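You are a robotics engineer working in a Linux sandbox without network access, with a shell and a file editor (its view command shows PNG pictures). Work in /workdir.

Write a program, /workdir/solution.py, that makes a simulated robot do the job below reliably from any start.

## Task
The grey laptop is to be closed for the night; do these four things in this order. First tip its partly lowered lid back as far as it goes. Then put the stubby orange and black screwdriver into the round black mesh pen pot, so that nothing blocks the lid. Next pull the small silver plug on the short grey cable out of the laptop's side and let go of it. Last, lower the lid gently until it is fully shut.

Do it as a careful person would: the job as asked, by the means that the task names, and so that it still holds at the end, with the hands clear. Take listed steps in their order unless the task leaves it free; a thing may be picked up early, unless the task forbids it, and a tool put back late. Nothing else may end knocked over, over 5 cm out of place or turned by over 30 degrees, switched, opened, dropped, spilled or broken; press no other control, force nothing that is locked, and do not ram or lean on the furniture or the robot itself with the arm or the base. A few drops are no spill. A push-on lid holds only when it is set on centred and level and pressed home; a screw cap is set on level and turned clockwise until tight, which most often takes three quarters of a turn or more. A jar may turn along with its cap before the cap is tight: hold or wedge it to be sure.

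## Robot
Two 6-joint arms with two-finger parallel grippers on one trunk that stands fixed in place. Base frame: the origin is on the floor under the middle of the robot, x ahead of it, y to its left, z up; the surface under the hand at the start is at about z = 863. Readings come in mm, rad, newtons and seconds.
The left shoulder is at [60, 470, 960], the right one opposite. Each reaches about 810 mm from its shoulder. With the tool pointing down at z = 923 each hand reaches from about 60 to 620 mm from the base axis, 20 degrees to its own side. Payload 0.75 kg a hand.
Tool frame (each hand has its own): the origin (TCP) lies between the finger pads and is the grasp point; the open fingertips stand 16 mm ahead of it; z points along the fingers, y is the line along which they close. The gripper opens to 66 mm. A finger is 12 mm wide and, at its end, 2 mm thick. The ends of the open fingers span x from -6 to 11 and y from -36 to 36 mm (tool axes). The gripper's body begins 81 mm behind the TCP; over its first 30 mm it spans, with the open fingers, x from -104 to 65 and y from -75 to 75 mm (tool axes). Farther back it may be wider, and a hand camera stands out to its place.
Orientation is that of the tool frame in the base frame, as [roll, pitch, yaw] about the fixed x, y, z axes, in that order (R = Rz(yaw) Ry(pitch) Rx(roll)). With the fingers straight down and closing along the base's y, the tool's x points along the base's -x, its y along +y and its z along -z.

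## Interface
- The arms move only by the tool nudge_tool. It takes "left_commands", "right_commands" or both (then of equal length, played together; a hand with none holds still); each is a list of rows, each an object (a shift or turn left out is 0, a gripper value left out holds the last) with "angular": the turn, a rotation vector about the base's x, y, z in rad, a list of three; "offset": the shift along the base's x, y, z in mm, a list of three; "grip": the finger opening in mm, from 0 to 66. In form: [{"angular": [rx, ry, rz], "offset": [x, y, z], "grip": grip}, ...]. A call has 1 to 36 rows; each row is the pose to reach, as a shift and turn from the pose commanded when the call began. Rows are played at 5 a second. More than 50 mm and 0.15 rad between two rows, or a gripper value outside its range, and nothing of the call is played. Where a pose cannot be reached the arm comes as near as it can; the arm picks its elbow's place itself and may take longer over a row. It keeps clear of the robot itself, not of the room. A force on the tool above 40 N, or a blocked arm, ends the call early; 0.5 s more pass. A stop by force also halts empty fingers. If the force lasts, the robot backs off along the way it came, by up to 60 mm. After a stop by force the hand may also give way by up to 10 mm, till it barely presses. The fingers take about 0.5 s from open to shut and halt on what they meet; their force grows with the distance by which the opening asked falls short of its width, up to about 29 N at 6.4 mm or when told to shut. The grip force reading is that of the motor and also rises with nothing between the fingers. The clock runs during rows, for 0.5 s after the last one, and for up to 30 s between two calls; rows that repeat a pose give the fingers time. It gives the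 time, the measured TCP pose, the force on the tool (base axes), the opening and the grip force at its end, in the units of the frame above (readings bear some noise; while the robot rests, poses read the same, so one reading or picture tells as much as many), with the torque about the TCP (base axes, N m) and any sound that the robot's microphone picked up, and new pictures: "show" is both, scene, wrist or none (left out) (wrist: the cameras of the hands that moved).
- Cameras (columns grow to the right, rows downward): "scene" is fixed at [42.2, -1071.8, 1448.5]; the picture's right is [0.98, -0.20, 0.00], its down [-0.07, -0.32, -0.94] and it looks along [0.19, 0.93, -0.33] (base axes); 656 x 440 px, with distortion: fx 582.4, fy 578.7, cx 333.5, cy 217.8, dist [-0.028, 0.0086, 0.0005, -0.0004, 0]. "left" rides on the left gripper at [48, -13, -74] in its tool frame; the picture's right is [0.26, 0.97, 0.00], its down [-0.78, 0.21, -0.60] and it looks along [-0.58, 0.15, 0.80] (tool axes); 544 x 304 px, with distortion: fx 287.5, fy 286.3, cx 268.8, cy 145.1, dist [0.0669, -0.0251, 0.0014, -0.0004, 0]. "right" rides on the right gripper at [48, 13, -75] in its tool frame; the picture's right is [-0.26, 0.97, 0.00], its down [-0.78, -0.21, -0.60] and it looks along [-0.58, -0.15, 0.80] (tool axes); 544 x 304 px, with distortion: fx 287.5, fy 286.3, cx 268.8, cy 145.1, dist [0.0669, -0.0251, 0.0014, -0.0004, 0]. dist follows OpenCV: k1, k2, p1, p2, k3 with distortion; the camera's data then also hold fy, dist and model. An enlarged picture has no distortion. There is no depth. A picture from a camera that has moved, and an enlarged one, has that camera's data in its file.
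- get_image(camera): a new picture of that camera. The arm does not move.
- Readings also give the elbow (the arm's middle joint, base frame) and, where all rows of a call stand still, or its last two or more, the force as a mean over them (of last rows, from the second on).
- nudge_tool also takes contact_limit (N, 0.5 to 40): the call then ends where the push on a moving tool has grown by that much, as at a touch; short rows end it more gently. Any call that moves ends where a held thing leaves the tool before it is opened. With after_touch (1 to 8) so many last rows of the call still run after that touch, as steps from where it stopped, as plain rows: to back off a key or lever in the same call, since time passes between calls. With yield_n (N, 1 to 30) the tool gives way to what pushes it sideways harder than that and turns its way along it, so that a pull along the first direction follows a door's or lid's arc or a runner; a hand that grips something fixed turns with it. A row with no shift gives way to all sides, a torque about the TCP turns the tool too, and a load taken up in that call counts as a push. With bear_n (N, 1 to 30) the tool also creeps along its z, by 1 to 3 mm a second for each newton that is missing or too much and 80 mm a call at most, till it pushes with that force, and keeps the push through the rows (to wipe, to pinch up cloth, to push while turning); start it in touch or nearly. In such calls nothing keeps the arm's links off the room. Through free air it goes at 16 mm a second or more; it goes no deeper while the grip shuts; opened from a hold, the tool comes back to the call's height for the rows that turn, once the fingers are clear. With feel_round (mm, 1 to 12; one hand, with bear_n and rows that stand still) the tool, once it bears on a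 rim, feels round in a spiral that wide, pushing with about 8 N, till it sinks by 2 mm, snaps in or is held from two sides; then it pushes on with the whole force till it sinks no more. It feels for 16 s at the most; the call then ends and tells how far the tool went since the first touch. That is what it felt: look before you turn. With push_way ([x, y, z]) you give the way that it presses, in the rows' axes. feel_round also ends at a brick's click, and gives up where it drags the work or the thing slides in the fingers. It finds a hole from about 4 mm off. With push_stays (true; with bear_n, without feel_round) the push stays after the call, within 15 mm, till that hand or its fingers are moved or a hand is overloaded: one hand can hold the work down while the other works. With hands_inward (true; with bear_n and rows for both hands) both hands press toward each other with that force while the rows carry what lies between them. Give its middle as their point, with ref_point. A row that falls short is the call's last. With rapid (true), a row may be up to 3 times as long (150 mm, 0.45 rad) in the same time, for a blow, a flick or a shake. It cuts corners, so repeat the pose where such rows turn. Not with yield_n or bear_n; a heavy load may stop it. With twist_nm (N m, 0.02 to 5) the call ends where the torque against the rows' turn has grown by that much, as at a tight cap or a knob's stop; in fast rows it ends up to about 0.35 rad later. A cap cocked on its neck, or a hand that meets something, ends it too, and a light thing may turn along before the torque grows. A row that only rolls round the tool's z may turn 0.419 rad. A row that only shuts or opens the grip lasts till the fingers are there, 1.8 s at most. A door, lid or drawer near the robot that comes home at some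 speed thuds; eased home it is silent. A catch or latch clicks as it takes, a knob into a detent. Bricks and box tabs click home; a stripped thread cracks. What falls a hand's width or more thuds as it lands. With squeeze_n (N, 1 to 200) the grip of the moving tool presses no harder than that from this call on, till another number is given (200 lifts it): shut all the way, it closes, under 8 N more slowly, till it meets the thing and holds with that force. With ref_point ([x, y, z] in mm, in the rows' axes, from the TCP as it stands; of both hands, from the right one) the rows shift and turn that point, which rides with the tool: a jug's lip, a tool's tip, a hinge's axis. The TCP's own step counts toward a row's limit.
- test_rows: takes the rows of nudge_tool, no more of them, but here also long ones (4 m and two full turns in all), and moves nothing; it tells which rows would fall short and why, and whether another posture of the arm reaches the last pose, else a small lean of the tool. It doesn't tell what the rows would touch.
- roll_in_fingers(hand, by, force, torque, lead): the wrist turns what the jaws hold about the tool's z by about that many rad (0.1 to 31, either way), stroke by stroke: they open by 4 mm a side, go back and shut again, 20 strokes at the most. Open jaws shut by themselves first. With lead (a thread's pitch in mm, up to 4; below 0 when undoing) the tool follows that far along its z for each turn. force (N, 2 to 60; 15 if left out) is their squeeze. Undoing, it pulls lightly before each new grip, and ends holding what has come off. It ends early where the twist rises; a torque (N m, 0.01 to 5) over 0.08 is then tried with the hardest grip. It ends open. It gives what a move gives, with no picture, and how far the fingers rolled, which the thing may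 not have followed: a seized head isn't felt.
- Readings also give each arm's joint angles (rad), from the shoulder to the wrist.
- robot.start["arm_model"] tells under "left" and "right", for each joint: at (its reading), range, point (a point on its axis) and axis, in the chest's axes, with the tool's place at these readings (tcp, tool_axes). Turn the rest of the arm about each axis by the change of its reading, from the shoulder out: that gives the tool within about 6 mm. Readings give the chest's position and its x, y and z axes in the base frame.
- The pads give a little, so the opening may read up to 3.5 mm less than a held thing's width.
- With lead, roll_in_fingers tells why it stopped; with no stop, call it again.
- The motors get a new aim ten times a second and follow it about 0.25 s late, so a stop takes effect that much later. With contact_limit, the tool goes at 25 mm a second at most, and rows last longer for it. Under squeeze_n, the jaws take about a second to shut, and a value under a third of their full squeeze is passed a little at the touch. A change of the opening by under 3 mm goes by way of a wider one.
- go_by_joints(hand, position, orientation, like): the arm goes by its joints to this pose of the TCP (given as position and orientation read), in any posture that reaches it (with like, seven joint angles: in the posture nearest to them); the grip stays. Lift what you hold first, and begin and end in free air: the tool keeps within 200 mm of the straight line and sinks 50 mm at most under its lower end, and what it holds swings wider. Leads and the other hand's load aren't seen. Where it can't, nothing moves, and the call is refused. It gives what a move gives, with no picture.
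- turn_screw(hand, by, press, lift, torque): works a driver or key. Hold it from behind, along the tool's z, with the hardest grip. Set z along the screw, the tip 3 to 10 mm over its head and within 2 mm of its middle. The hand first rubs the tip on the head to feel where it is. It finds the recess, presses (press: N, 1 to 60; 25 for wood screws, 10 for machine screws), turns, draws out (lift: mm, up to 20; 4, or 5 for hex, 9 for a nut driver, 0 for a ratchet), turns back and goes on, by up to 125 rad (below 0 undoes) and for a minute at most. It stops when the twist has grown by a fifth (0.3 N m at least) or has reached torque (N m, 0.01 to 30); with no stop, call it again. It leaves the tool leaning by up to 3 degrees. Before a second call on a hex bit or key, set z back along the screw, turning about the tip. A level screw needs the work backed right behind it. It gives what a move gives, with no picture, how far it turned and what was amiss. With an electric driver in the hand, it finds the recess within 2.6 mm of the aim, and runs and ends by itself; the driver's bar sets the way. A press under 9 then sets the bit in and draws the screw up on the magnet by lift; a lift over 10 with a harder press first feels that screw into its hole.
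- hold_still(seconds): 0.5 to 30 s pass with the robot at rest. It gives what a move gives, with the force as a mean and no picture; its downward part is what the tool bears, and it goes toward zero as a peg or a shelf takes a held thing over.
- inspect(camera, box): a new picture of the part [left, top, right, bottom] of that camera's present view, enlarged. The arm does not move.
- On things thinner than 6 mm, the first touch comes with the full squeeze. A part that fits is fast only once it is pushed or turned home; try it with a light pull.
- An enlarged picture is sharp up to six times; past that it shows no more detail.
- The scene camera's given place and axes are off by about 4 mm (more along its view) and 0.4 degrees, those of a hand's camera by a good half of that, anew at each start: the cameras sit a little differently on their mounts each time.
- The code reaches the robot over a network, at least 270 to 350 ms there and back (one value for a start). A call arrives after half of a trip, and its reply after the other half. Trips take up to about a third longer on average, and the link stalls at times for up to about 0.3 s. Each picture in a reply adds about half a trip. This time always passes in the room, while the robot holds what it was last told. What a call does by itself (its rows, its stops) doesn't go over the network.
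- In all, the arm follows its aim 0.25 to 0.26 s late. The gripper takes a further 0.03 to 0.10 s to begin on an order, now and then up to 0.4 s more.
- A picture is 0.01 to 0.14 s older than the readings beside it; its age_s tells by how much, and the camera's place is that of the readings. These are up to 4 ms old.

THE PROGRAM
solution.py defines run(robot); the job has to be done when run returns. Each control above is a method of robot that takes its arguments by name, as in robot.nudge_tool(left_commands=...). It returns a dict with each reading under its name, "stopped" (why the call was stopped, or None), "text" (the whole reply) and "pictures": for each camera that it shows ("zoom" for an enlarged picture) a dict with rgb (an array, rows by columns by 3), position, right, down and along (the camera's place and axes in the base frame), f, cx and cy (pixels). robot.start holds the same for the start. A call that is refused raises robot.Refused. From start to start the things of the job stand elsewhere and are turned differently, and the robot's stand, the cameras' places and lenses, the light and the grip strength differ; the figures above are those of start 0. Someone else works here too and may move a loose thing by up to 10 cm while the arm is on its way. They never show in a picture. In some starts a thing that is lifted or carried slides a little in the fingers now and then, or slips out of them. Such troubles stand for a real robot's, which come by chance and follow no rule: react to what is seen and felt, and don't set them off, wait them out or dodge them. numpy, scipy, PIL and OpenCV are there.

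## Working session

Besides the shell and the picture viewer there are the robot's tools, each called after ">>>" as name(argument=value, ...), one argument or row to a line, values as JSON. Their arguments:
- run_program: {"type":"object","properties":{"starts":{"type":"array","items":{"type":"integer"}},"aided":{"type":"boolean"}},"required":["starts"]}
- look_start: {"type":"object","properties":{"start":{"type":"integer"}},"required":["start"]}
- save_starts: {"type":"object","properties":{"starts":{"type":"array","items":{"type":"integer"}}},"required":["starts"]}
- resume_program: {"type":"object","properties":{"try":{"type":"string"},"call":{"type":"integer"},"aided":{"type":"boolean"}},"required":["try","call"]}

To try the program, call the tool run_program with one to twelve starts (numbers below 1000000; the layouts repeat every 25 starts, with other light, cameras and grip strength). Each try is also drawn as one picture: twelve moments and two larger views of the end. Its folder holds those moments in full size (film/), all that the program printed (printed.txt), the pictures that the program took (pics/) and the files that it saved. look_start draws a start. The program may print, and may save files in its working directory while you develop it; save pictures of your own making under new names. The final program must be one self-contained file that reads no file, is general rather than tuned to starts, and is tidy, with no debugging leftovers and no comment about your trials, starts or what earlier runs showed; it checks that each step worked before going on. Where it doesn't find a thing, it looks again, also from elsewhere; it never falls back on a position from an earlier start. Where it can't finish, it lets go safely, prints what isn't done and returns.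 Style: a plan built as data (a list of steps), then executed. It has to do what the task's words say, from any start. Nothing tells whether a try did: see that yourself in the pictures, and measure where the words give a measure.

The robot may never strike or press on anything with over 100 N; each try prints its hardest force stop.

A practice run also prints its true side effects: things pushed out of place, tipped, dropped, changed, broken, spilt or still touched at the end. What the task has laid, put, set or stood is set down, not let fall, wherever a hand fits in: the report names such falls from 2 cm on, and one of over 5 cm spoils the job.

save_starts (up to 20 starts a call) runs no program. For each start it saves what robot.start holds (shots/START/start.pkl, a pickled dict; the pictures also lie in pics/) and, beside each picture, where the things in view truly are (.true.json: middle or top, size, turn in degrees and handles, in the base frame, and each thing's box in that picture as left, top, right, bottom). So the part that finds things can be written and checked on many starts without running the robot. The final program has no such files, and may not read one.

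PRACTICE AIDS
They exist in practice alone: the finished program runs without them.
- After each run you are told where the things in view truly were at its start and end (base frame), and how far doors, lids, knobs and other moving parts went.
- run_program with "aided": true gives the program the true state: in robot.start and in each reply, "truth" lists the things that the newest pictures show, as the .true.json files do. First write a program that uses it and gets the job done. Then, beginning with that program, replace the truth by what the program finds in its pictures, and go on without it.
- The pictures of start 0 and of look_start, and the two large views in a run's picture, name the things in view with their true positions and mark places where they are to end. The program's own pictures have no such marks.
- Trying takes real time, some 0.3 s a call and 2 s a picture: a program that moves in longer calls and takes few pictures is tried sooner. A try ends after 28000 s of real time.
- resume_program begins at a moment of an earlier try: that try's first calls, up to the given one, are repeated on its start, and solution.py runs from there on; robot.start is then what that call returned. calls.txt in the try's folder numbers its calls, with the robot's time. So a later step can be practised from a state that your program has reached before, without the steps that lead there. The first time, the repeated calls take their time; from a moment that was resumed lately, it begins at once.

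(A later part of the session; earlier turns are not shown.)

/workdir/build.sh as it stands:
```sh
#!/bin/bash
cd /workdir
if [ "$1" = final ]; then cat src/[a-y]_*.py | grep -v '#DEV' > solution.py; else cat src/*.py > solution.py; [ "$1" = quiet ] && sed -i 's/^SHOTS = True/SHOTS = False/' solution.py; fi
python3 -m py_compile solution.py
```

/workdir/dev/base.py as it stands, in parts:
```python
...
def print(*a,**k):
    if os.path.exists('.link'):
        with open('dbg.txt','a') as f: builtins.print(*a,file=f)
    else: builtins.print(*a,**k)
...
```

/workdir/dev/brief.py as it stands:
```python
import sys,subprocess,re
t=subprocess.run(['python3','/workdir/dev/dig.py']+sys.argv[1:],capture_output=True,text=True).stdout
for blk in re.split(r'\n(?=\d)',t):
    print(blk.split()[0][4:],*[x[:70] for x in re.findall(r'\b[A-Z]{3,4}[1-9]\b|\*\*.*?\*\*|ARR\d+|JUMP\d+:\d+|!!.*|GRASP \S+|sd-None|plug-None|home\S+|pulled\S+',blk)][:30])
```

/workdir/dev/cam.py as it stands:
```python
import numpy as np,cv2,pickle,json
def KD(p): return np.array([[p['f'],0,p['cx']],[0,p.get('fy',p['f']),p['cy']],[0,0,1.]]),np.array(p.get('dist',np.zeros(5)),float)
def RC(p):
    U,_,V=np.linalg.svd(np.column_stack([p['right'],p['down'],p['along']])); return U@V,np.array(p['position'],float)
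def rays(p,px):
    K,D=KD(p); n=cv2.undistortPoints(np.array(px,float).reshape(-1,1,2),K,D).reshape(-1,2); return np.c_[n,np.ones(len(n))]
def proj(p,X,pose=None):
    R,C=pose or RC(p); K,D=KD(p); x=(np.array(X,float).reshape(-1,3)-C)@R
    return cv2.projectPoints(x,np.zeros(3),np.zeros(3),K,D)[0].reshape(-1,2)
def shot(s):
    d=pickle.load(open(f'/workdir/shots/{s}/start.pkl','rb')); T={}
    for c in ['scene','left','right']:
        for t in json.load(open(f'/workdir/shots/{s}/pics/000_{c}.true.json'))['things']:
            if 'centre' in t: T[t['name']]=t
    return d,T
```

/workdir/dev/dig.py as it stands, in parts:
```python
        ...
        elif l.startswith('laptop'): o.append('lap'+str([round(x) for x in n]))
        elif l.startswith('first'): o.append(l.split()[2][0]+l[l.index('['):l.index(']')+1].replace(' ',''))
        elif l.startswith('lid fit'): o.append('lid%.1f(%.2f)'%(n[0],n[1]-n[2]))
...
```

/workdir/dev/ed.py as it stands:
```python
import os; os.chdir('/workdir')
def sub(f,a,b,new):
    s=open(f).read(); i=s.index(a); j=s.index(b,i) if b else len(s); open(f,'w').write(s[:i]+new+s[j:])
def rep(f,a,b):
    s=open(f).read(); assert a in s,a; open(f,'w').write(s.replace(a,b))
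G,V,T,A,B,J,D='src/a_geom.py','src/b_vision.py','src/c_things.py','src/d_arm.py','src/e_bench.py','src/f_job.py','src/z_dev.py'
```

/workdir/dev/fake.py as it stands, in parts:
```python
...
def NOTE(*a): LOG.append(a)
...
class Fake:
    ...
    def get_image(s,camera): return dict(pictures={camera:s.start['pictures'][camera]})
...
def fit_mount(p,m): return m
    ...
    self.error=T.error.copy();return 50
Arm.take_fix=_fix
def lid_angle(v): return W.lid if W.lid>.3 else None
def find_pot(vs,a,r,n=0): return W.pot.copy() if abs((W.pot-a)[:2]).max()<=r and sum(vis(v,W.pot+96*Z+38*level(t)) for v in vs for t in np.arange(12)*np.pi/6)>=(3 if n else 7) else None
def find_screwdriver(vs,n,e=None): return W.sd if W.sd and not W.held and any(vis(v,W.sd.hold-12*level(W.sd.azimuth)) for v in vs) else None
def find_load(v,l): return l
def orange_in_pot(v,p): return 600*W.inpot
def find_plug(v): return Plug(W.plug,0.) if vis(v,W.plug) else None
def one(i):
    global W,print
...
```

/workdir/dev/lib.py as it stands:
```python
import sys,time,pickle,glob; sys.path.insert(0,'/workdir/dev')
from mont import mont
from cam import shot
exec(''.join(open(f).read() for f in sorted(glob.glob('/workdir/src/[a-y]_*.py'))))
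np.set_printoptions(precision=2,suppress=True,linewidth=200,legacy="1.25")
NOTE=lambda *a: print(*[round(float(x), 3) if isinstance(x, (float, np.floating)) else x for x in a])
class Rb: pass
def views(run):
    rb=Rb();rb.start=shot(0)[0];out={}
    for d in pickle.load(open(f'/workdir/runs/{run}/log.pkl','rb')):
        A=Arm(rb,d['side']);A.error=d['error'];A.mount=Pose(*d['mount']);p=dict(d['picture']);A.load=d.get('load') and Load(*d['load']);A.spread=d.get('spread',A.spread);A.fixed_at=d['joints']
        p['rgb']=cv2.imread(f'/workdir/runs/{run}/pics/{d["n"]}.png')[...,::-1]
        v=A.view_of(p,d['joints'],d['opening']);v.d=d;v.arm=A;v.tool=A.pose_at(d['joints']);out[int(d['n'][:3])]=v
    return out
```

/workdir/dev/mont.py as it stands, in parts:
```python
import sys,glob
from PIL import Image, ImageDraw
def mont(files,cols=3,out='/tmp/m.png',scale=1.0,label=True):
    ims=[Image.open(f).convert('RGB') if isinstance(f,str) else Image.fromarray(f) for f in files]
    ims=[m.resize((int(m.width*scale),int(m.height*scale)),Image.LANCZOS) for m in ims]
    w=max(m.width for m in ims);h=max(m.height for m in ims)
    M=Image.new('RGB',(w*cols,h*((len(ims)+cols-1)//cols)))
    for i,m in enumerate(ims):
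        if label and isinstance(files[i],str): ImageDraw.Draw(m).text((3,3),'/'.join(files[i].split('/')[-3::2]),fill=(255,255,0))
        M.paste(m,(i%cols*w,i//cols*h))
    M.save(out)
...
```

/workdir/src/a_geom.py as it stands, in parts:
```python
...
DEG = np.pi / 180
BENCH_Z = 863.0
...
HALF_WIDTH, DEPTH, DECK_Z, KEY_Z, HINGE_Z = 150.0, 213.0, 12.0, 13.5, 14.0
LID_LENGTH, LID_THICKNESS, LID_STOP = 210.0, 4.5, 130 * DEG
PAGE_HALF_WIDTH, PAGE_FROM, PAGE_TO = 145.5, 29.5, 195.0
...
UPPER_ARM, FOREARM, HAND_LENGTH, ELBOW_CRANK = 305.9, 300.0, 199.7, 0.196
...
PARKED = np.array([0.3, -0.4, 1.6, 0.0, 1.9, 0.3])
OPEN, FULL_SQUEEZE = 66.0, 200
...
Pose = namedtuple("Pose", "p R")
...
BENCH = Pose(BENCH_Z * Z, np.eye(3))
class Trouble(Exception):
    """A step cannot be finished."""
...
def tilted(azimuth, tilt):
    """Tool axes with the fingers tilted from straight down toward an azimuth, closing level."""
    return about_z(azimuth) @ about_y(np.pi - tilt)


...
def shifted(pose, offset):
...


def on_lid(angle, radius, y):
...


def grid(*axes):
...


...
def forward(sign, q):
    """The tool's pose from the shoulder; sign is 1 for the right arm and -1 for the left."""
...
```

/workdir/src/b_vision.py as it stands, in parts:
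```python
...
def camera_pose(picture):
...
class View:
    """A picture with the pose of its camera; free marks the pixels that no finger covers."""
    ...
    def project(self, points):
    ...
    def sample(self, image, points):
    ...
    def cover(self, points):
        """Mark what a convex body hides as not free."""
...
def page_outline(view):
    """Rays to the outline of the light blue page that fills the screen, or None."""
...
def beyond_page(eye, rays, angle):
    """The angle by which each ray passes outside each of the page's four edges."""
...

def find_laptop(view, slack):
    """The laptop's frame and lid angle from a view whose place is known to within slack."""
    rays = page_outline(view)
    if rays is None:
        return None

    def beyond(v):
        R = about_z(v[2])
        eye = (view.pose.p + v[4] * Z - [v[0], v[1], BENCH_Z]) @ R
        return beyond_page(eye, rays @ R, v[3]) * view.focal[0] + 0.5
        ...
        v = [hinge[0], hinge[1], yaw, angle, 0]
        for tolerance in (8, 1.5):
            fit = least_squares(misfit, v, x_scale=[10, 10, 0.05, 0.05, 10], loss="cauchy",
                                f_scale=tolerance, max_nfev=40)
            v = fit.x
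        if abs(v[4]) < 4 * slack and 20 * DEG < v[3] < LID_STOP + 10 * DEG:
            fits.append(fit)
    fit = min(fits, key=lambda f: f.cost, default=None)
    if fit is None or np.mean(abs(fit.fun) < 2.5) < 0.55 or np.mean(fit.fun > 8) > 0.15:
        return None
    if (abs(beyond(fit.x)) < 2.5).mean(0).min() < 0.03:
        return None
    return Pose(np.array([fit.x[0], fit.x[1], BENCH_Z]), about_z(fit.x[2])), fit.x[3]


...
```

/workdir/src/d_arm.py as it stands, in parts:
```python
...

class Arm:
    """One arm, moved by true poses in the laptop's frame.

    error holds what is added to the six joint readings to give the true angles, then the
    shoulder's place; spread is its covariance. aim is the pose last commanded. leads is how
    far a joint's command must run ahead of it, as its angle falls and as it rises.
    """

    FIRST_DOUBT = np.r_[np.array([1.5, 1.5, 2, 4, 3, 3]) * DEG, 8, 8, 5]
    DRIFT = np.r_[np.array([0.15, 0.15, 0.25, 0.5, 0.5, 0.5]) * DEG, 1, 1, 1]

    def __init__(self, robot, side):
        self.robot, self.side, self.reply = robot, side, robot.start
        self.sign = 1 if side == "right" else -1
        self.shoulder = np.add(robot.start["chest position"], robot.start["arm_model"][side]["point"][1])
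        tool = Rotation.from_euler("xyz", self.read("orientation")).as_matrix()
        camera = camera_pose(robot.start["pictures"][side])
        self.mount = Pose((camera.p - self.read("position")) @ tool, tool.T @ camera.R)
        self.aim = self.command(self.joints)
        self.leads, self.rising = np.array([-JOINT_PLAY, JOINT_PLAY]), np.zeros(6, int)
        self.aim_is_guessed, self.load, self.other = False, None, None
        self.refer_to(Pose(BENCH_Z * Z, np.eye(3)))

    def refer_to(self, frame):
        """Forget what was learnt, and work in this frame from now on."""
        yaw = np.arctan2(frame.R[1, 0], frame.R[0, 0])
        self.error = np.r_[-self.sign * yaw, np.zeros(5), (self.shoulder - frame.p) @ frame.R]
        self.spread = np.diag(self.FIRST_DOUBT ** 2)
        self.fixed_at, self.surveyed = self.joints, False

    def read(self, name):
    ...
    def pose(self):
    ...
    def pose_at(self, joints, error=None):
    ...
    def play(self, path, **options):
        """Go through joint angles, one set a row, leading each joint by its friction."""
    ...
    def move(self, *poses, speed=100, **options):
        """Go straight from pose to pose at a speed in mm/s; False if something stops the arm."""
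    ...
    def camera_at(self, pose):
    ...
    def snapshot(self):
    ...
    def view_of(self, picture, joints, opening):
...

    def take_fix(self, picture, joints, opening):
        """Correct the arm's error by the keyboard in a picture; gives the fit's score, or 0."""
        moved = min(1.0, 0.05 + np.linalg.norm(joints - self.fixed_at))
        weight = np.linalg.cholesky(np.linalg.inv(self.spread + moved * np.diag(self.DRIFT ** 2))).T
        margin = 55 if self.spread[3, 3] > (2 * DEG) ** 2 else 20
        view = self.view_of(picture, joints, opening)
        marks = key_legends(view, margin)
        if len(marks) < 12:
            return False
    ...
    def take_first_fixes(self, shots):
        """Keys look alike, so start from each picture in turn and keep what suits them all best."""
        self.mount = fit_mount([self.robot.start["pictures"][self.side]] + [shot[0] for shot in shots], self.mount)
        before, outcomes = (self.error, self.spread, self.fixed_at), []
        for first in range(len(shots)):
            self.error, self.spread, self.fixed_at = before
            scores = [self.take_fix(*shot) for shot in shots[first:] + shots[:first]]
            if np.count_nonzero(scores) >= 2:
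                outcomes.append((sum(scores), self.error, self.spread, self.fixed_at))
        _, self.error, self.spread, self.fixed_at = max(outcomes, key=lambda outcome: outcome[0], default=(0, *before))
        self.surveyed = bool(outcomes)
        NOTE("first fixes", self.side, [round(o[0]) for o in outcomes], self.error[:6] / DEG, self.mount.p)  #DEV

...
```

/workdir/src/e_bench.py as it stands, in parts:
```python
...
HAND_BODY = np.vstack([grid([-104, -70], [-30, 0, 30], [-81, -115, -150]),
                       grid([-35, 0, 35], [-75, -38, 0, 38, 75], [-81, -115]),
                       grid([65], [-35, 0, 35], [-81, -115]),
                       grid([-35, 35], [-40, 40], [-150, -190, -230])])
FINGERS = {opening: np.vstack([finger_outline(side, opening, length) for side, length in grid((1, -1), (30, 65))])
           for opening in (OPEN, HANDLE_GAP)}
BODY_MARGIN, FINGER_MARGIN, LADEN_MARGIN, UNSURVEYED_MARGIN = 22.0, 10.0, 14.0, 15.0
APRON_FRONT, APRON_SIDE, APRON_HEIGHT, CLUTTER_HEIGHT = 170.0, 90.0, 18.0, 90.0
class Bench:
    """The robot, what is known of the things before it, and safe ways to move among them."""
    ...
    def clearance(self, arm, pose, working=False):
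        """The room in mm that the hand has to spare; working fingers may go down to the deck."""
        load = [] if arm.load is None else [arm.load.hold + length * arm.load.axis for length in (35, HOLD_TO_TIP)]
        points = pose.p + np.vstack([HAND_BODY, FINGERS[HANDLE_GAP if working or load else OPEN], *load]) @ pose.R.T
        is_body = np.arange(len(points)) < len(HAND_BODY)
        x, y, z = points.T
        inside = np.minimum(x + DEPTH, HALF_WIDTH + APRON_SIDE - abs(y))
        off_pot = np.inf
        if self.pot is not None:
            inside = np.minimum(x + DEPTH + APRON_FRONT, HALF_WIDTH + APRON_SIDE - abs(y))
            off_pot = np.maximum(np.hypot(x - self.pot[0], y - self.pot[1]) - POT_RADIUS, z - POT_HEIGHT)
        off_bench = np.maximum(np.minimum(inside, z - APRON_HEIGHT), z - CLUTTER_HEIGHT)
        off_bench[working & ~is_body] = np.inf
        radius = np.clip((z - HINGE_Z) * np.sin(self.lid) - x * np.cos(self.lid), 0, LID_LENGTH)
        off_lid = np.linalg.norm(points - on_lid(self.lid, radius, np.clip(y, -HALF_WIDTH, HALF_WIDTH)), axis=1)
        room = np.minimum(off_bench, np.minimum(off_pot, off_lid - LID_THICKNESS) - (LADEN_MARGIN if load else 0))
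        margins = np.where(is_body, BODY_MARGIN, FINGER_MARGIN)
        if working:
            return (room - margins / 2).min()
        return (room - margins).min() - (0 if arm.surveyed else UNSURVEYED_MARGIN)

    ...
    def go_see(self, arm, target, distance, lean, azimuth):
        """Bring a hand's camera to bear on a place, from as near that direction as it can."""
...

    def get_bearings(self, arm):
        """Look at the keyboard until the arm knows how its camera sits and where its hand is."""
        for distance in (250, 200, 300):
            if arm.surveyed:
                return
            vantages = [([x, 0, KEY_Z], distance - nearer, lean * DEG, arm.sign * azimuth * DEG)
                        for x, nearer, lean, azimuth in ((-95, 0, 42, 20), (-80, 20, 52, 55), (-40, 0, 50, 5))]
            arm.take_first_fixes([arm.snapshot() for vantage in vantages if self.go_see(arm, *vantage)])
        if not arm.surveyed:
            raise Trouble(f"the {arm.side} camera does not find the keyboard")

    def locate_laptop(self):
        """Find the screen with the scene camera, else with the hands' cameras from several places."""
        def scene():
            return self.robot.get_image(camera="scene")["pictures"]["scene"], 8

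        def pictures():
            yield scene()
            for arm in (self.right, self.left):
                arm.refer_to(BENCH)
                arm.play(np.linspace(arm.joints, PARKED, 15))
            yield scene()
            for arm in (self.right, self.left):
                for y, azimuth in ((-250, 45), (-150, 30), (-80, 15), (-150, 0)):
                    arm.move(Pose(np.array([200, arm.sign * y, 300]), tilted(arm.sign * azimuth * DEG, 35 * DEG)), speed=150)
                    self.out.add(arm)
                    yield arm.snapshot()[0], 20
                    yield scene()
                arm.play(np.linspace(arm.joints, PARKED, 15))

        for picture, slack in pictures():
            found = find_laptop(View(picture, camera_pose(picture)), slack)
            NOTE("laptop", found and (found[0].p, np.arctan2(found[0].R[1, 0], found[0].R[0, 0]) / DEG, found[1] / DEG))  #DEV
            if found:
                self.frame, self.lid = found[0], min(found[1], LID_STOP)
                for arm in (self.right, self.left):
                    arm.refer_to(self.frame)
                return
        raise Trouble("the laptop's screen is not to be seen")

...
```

View /tmp/m.png

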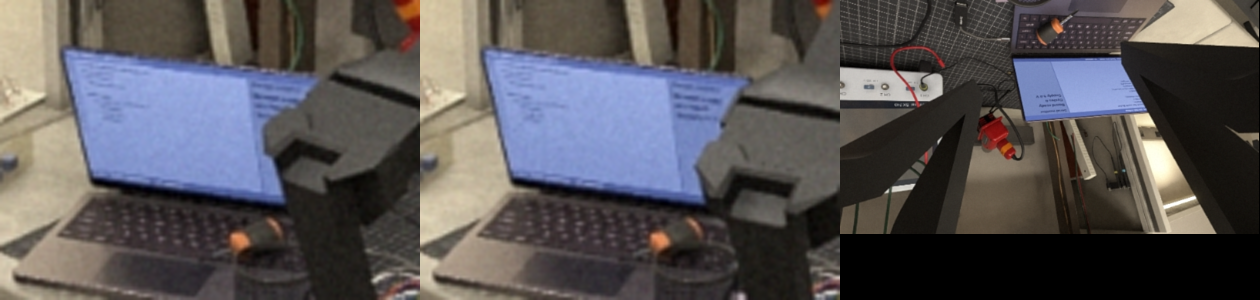

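```bash
cd /workdir && cat > /tmp/e.py <<'EOF'
exec(open('dev/ed.py').read())
rep(V,'''    if fit is None or np.mean(abs(fit.fun) < 2.5) < 0.55 or np.mean(fit.fun > 8) > 0.15:
        return None
    if (abs(beyond(fit.x)) < 2.5).mean(0).min() < 0.03:
        return None
''','''    if fit is None or not frames_page(beyond(fit.x)):
        return None
''')
rep(V,'''def find_laptop(view, slack):
    """The laptop's frame and lid angle from''','''def frames_page(beyond):
    """Whether an outline, given in pixels beyond each edge, runs along all four edges of the page."""
    outside = beyond.max(1)
    return np.mean(abs(outside) < 2.5) > 0.55 and np.mean(outside > 8) < 0.15 and (abs(beyond) < 2.5).mean(0).min() > 0.03


def find_laptop(view, slack):
    """The laptop's rough frame and lid angle from''')
rep(A,'''    FIRST_DOUBT =''','''    ROUGH_DOUBT = np.r_[np.array([8, 1.5, 2, 4, 3, 3]) * DEG, 80, 80, 5]
    FIRST_DOUBT =''')
rep(A,'self.fixed_at, self.surveyed = self.joints, False','self.fixed_at, self.doubt = self.joints, ROUGH')
rep(A,'        self.surveyed = bool(outcomes)\n','        if outcomes:\n            self.doubt = SURE\n')
rep(A,'''        self.mount = fit_mount([self.robot.start["pictures"][self.side]] + [shot[0] for shot in shots], self.mount)
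''','''        self.find_mount(shots)
''')
rep(A,'''    def take_fix(self, picture''','''    def find_mount(self, shots):
        self.mount = fit_mount([self.robot.start["pictures"][self.side]] + [shot[0] for shot in shots], self.mount)

    def take_far_fix(self, shots, lid):
        """Correct the arm's error by the page's outline in several pictures; gives the lid's angle."""
        self.find_mount(shots)
        views = [self.view_of(*shot) for shot in shots]
        sights = [(shot[1], rays @ view.pose.R)
                  for shot, view, rays in zip(shots, views, map(page_outline, views)) if rays is not None]
        if len(sights) < 2:
            return lid

        def beyond(v):
            cameras = [(self.camera_at(self.pose_at(joints, v[:9])), rays) for joints, rays in sights]
            return np.vstack([beyond_page(p, rays @ R.T, v[9]) for (p, R), rays in cameras]) * views[0].focal[0] + 0.5

        def misfit(v, tolerance):
            off = beyond(v).max(1) / tolerance
            return np.r_[0.5 * np.sign(off) * np.sqrt(np.log1p(off ** 2)), (v[:9] - self.error) / self.ROUGH_DOUBT]

        v = np.r_[self.error, lid]
        for tolerance in (30, 8, 1.5):
            v = least_squares(misfit, v, x_scale=np.r_[self.FIRST_DOUBT, 0.05], args=(tolerance,), max_nfev=40).x
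        NOTE("far fix", self.side, frames_page(beyond(v)), self.pose_at(self.joints, v[:9]).p - self.pose.p, v[9] / DEG, np.mean(abs(beyond(v).max(1)) < 2.5), (abs(beyond(v)) < 2.5).mean(0))  #DEV
        if not frames_page(beyond(v)):
            return lid
        self.error, self.doubt = v[:9], FAIR
        return min(v[9], LID_STOP)

    def take_fix(self, picture''')
rep(A,'''    far a joint's command must run ahead of it, as its angle falls and as it rises.
''','''    far a joint's command must run ahead of it, as its angle falls and as it rises. doubt is
    the extra room in mm that the hand needs for as long as its place is not known well.
''')
rep(A,'class Arm:','ROUGH, FAIR, SURE = 65.0, 15.0, 0.0\n\n\nclass Arm:')
rep(B,'LADEN_MARGIN, UNSURVEYED_MARGIN = 22.0, 10.0, 14.0, 15.0','LADEN_MARGIN = 22.0, 10.0, 14.0')
rep(B,'(0 if arm.surveyed else UNSURVEYED_MARGIN)','arm.doubt')
sub(B,'    def get_bearings(','    def locate_laptop(','''    def snapshots(self, arm, vantages):
        return [arm.snapshot() for vantage in vantages if self.go_see(arm, *vantage)]

    def get_bearings(self, arm):
        """Look at the screen from afar, then at the keyboard, until the arm knows where its hand is."""
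        shots = []
        for looks in (((-45, 40), (45, 15)), ((-100, 25), (100, 30)), ((0, 55), (0, 5))):
            if arm.doubt == ROUGH:
                shots += self.snapshots(arm, [([-130, arm.sign * y, DECK_Z], 380, 42 * DEG, arm.sign * azimuth * DEG)
                                              for y, azimuth in looks])
                self.lid = arm.take_far_fix(shots, self.lid)
        for distance in (250, 200, 300):
            if arm.doubt == FAIR:
                arm.take_first_fixes(self.snapshots(arm, [
                    ([x, 0, KEY_Z], distance - nearer, lean * DEG, arm.sign * azimuth * DEG)
                    for x, nearer, lean, azimuth in ((-95, 0, 42, 20), (-80, 20, 52, 55), (-40, 0, 50, 5))]))
        if arm.doubt != SURE:
            raise Trouble(f"the {arm.side} camera does not find the screen and keyboard")

''')
sub(B,'        def scene():','            NOTE("laptop"','''        def scene():
            picture = self.robot.get_image(camera="scene")["pictures"]["scene"]
            return View(picture, camera_pose(picture)), 10

        def views():
            yield scene()
            for arm in (self.right, self.left):
                arm.refer_to(BENCH)
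                arm.play(np.linspace(arm.joints, PARKED, 15))
            yield scene()
            for arm in (self.right, self.left):
                for y, azimuth in ((-250, 45), (-150, 30), (-80, 15), (-150, 0)):
                    self.out.add(arm)
                    arm.move(Pose(np.array([200, arm.sign * y, 300]), tilted(arm.sign * azimuth * DEG, 35 * DEG)), speed=150)
                    yield scene()
                    shot = arm.snapshot()
                    yield View(shot[0], camera_pose(shot[0]), arm.view_of(*shot).free), 20
                arm.play(np.linspace(arm.joints, PARKED, 15))

        for view, slack in views():
            found = find_laptop(view, slack)
''')
rep(A,'self.refer_to(Pose(BENCH_Z * Z, np.eye(3)))','self.refer_to(BENCH)')
rep('dev/fake.py','Arm.take_fix=_fix','''Arm.take_fix=_fix
def _far(self,shots,lid):
    T=W.arms[self.side];vs=[T.view_of(*s) for s in shots]
    E=[on_lid(W.lid,r,np.linspace(-140,140,10)) for r in(PAGE_FROM,PAGE_TO)]+[on_lid(W.lid,np.linspace(35,190,10),y) for y in(-145,145)]
    c=[sum(v.sample(v.free,e).sum() for v in vs) for e in E]
    if len(vs)>1 and min(c)>=5: self.doubt=FAIR;W.ev+=['far%d'%len(vs)]*(len(vs)>2)
    return lid
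Arm.take_far_fix=_far''')
rep('dev/dig.py',"        elif l.startswith('first')","        elif l.startswith('far fix'): o.append('FAR'+l.split()[2][0]+l.split()[3][0]+str([round(x) for x in n[:4]]+[n[4],min(n[5:])]).replace(' ',''))\n        elif l.startswith('first')")
rep('dev/brief.py','ARR\\d+|','ARR\\d+|FAR\\S+|')
EOF
python3 /tmp/e.py; grep -n surveyed src/*.py dev/t_cov.py dev/fake.py; sed -i 's/\.surveyed *= *True/.doubt=0/' dev/t_cov.py; ./build.sh quiet; export OMP_NUM_THREADS=1; python3 dev/fake.py 60 none; cat > dev/t_scene.py <<'EOF'
exec(open('/workdir/dev/lib.py').read())
from multiprocessing import Pool
import os
def one(s):
    d,T=shot(s);p=d['pictures']['scene'];f=find_laptop(View(p,camera_pose(p)),10)
    if 'laptop lid' not in T: T=shot(s%25)[1]
    h=np.array(T['laptop lid']['centre'])+[32,13.5,0]
    return (s,round(np.linalg.norm(h-p['position']))),f and [round(x) for x in(*(f[0].p-h)[:2],np.arctan2(f[0].R[1,0],f[0].R[0,0])/DEG-23,f[1]/DEG-70)]
R=Pool().map(one,sorted(map(int,os.listdir('/workdir/shots'))))
print(len(R),[r for r in R if r[1] is None or np.hypot(*r[1][:2])>18 or abs(r[1][2])>4])
EOF
python3 dev/t_scene.py
```

```text
dev/t_cov.py:9:    for A in (B.left,B.right): A.refer_to(B.frame);A.surveyed=True;A.error[:6]+=rng.normal(size=6)*np.array([.7,.7,1,3,2,2])*DEG
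58 (True, ('far4',), (), (), 0)
      0 [505.  66.] [-55. -78.] -168
      1 [455.  66.] [-142.  -42.] 104
      2 [505.  16.] [-147.    8.] 61
      3 [505.  16.] [-111.  103.] 31
      4 [505. 116.] [-40. -64.] 104
2 (True, (), (), (), 0)
time [205.4 261.9 309. ]
45 [((203, 1170), [-24, 70, -15, 4]), ((205, 1419), [-34, 49, -15, 3]), ((207, 1066), [-12, 109, -12, 3])]
```

```bash
cd /workdir && cat > /tmp/t.py <<'EOF'
exec(open('/workdir/dev/lib.py').read())
ims=[]
for s in map(int,sys.argv[1:]):
    d,T=shot(s);p=d['pictures']['scene'];v=View(p,camera_pose(p));f=find_laptop(v,10)
    px=v.project(v.pose.p+1000*page_outline(v));c=px.mean(0);k=2.6
    im=cv2.warpAffine(v.rgb,np.array([[k,0,190-k*c[0]],[0,k,150-k*c[1]]]),(380,300),flags=cv2.INTER_CUBIC)
    for q in px: cv2.circle(im,tuple(((q-c)*k+[190,150]).astype(int).tolist()),1,(0,255,0),-1)
    if f: cv2.polylines(im,[((v.project(f[0].p+on_lid(f[1],np.array([PAGE_FROM,PAGE_FROM,PAGE_TO,PAGE_TO]),PAGE_HALF_WIDTH*np.array([1,-1,-1,1]))@f[0].R.T)-c)*k+[190,150]).astype(np.int32)],True,(255,0,0))
    ims.append(im)
mont(ims,3)
EOF
python3 /tmp/t.py 203 205 207
```

```text
(no output)
```

View /tmp/m.png

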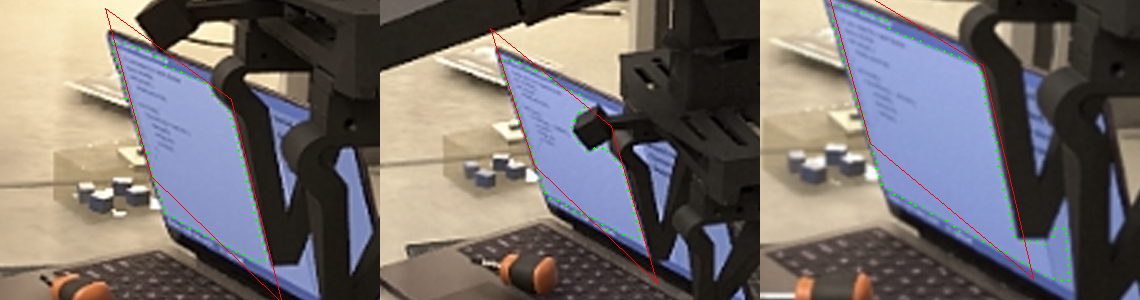

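```bash
cd /workdir && cat > /tmp/e.py <<'EOF'
exec(open('dev/ed.py').read())
rep(V,'np.mean(outside > 8) < 0.15','np.mean(outside > 4) < 0.1')
rep(B,'''            picture = self.robot.get_image(camera="scene")["pictures"]["scene"]
            return View(picture, camera_pose(picture)), 10
''','''            return self.scene_view(self.robot.get_image(camera="scene")["pictures"]["scene"]), 10
''')
rep(B,'''    def locate_laptop(''','''    def scene_view(self, picture):
        """The scene camera's view in the base frame, without what the arms cover."""
        view, cube = View(picture, camera_pose(picture)), grid(*[(-1, 1)] * 3)
        for arm in (self.left, self.right):
            tool = shifted(forward(arm.sign, arm.joints), arm.shoulder)
            chain = np.array([arm.shoulder - 80 * Z, arm.shoulder, arm.read("elbow"), tool.p - HAND_LENGTH * tool.R[:, 2]])
            for link in range(3):
                view.cover(chain[link:link + 2, None] + 40 * cube)
            for part in (HAND_BODY, FINGERS[OPEN]):
                view.cover((tool.p + part @ tool.R.T)[:, None] + 12 * cube)
        return view

    def locate_laptop(''')
rep('dev/t_scene.py',"f=find_laptop(View(p,camera_pose(p)),10)","rb=Rb();rb.start=d;f=find_laptop(Bench(rb).scene_view(p),10)")
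rep('dev/fake.py',"    if len(vs)>1 and min(c)>=5","    if 'v' in W.mode: sys.stdout.write(f'{self.side} {[int(x) for x in c]} {[T.pose_at(s[1]).p.round().tolist() for s in shots[-2:]]}\\n')\n    if len(vs)>1 and min(c)>=5")
EOF
python3 /tmp/e.py; export OMP_NUM_THREADS=1; python3 dev/t_scene.py; python3 dev/fake.py 2 v
```

```text
45 [((2, 1178), None), ((13, 951), [41, 81, -2, 9]), ((15, 955), None), ((16, 975), None), ((17, 991), None), ((21, 910), None), ((200, 934), None), ((202, 1179), None), ((203, 1170), None), ((205, 1419), None), ((206, 987), None), ((207, 1066), None), ((208, 1734), None), ((209, 1117), [43, 80, -3, 8]), ((214, 1184), None), ((216, 1498), None), ((217, 961), [49, 74, -1, 8]), ((219, 1104), None)]
left [15, 16, 20, 0] [[-296.0, 143.0, 243.0], [-337.0, 40.0, 214.0]]
left [32, 29, 36, 12] [[-315.0, 155.0, 243.0], [-288.0, 11.0, 243.0]]
right [16, 17, 0, 20] [[-289.0, -143.0, 237.0], [-315.0, 20.0, 237.0]]
right [32, 32, 12, 40] [[-308.0, -155.0, 237.0], [-303.0, 29.0, 236.0]]
left [17, 18, 20, 1] [[-284.0, 142.0, 240.0], [-324.0, 38.0, 213.0]]
left [34, 31, 30, 18] [[-303.0, 153.0, 241.0], [-296.0, 31.0, 212.0]]
right [15, 17, 0, 20] [[-286.0, -144.0, 248.0], [-313.0, 22.0, 250.0]]
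right [32, 31, 14, 40] [[-306.0, -156.0, 248.0], [-301.0, 31.0, 249.0]]
2 (True, ('far4',), (), (), 0)
      0 [505.  66.] [-55. -78.] -168
      1 [455.  66.] [-142.  -42.] 104
time [220.2 242.2 264.2]
```

```bash
cd /workdir && cat > /tmp/e.py <<'EOF'
exec(open('dev/ed.py').read())
rep(B,'''            return self.scene_view(self.robot.get_image(camera="scene")["pictures"]["scene"]), 10
''','''            picture = self.robot.get_image(camera="scene")["pictures"]["scene"]
            return View(picture, camera_pose(picture)), 10
''')
sub(B,'    def scene_view(','    def locate_laptop(','')
rep('dev/t_scene.py',"rb=Rb();rb.start=d;f=find_laptop(Bench(rb).scene_view(p),10)","f=find_laptop(View(p,camera_pose(p)),10)")
sub(V,'def frames_page(','def find_laptop(','''def edges_traced(beyond):
    """How many of the page's edges an outline runs along, given in pixels beyond each; 0 if it strays."""
    inner, outer = np.sort(beyond, 1)[:, -2:].T
    if np.mean(abs(outer) < 2.5) < 0.55 or np.mean(outer > 4) > 0.1:
        return 0
    return np.count_nonzero((abs(beyond[inner < -4]) < 2.5).sum(0) >= max(3, 0.025 * len(beyond)))


''')
rep(V,'not frames_page(beyond(fit.x))','edges_traced(beyond(fit.x)) < 4')
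rep(A,'''        if not frames_page(beyond(v)):
            return lid
        self.error, self.doubt = v[:9], FAIR
''','''        edges = edges_traced(beyond(v))
        if edges < 3:
            return lid
        self.error, self.doubt = v[:9], FAIR if edges == 4 else ROUGH
''')
rep(A,'self.side, frames_page(beyond(v)),','self.side, edges_traced(beyond(v)) == 4,')
rep(A,'ROUGH, FAIR, SURE = 65.0','ROUGH, FAIR, SURE = 70.0')
rep(B,'(((-45, 40), (45, 15)), ((-100, 25), (100, 30)), ((0, 55), (0, 5)))','(((-120, 30), (20, 12)), ((-170, 20), (100, 25)), ((-80, 45), (-30, 0)))')
rep(B,'380, 42 * DEG','400, 38 * DEG')
EOF
python3 /tmp/e.py; export OMP_NUM_THREADS=1; python3 dev/t_scene.py; python3 dev/fake.py 2 v | head -4; python3 dev/fake.py 60 none; ./build.sh quiet
```

```text
45 [((21, 910), None), ((203, 1170), [-24, 70, -15, 4]), ((205, 1419), [-34, 49, -15, 3]), ((207, 1066), None)]
left [18, 18, 20, 10] [[-307.0, 186.0, 271.0], [-341.0, 53.0, 242.0]]
right [19, 20, 16, 20] [[-300.0, -186.0, 265.0], [-312.0, 8.0, 265.0]]
left [17, 16, 10, 10] [[-295.0, 184.0, 268.0], [-329.0, 51.0, 241.0]]
right [19, 20, 12, 20] [[-299.0, -188.0, 275.0], [-311.0, 8.0, 277.0]]
60 (True, (), (), (), 0)
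time [198.4 249.  302.2]Exception ignored on flushing sys.stdout:
BrokenPipeError: [Errno 32] Broken pipe
```

```bash
cd /workdir; ls; wc -l src/*.py solution.py; cat build.sh
```

```text
__pycache__
build.sh
dev
pics
runs
shots
solution.py
src
start0
tab.py
   174 src/a_geom.py
   193 src/b_vision.py
   168 src/c_things.py
   260 src/d_arm.py
   169 src/e_bench.py
   412 src/f_job.py
    47 src/z_dev.py
  1423 solution.py
  2846 total
#!/bin/bash
cd /workdir
if [ "$1" = final ]; then cat src/[a-y]_*.py | grep -v '#DEV' > solution.py; else cat src/*.py > solution.py; [ "$1" = quiet ] && sed -i 's/^SHOTS = True/SHOTS = False/' solution.py; fi
python3 -m py_compile solution.py
```

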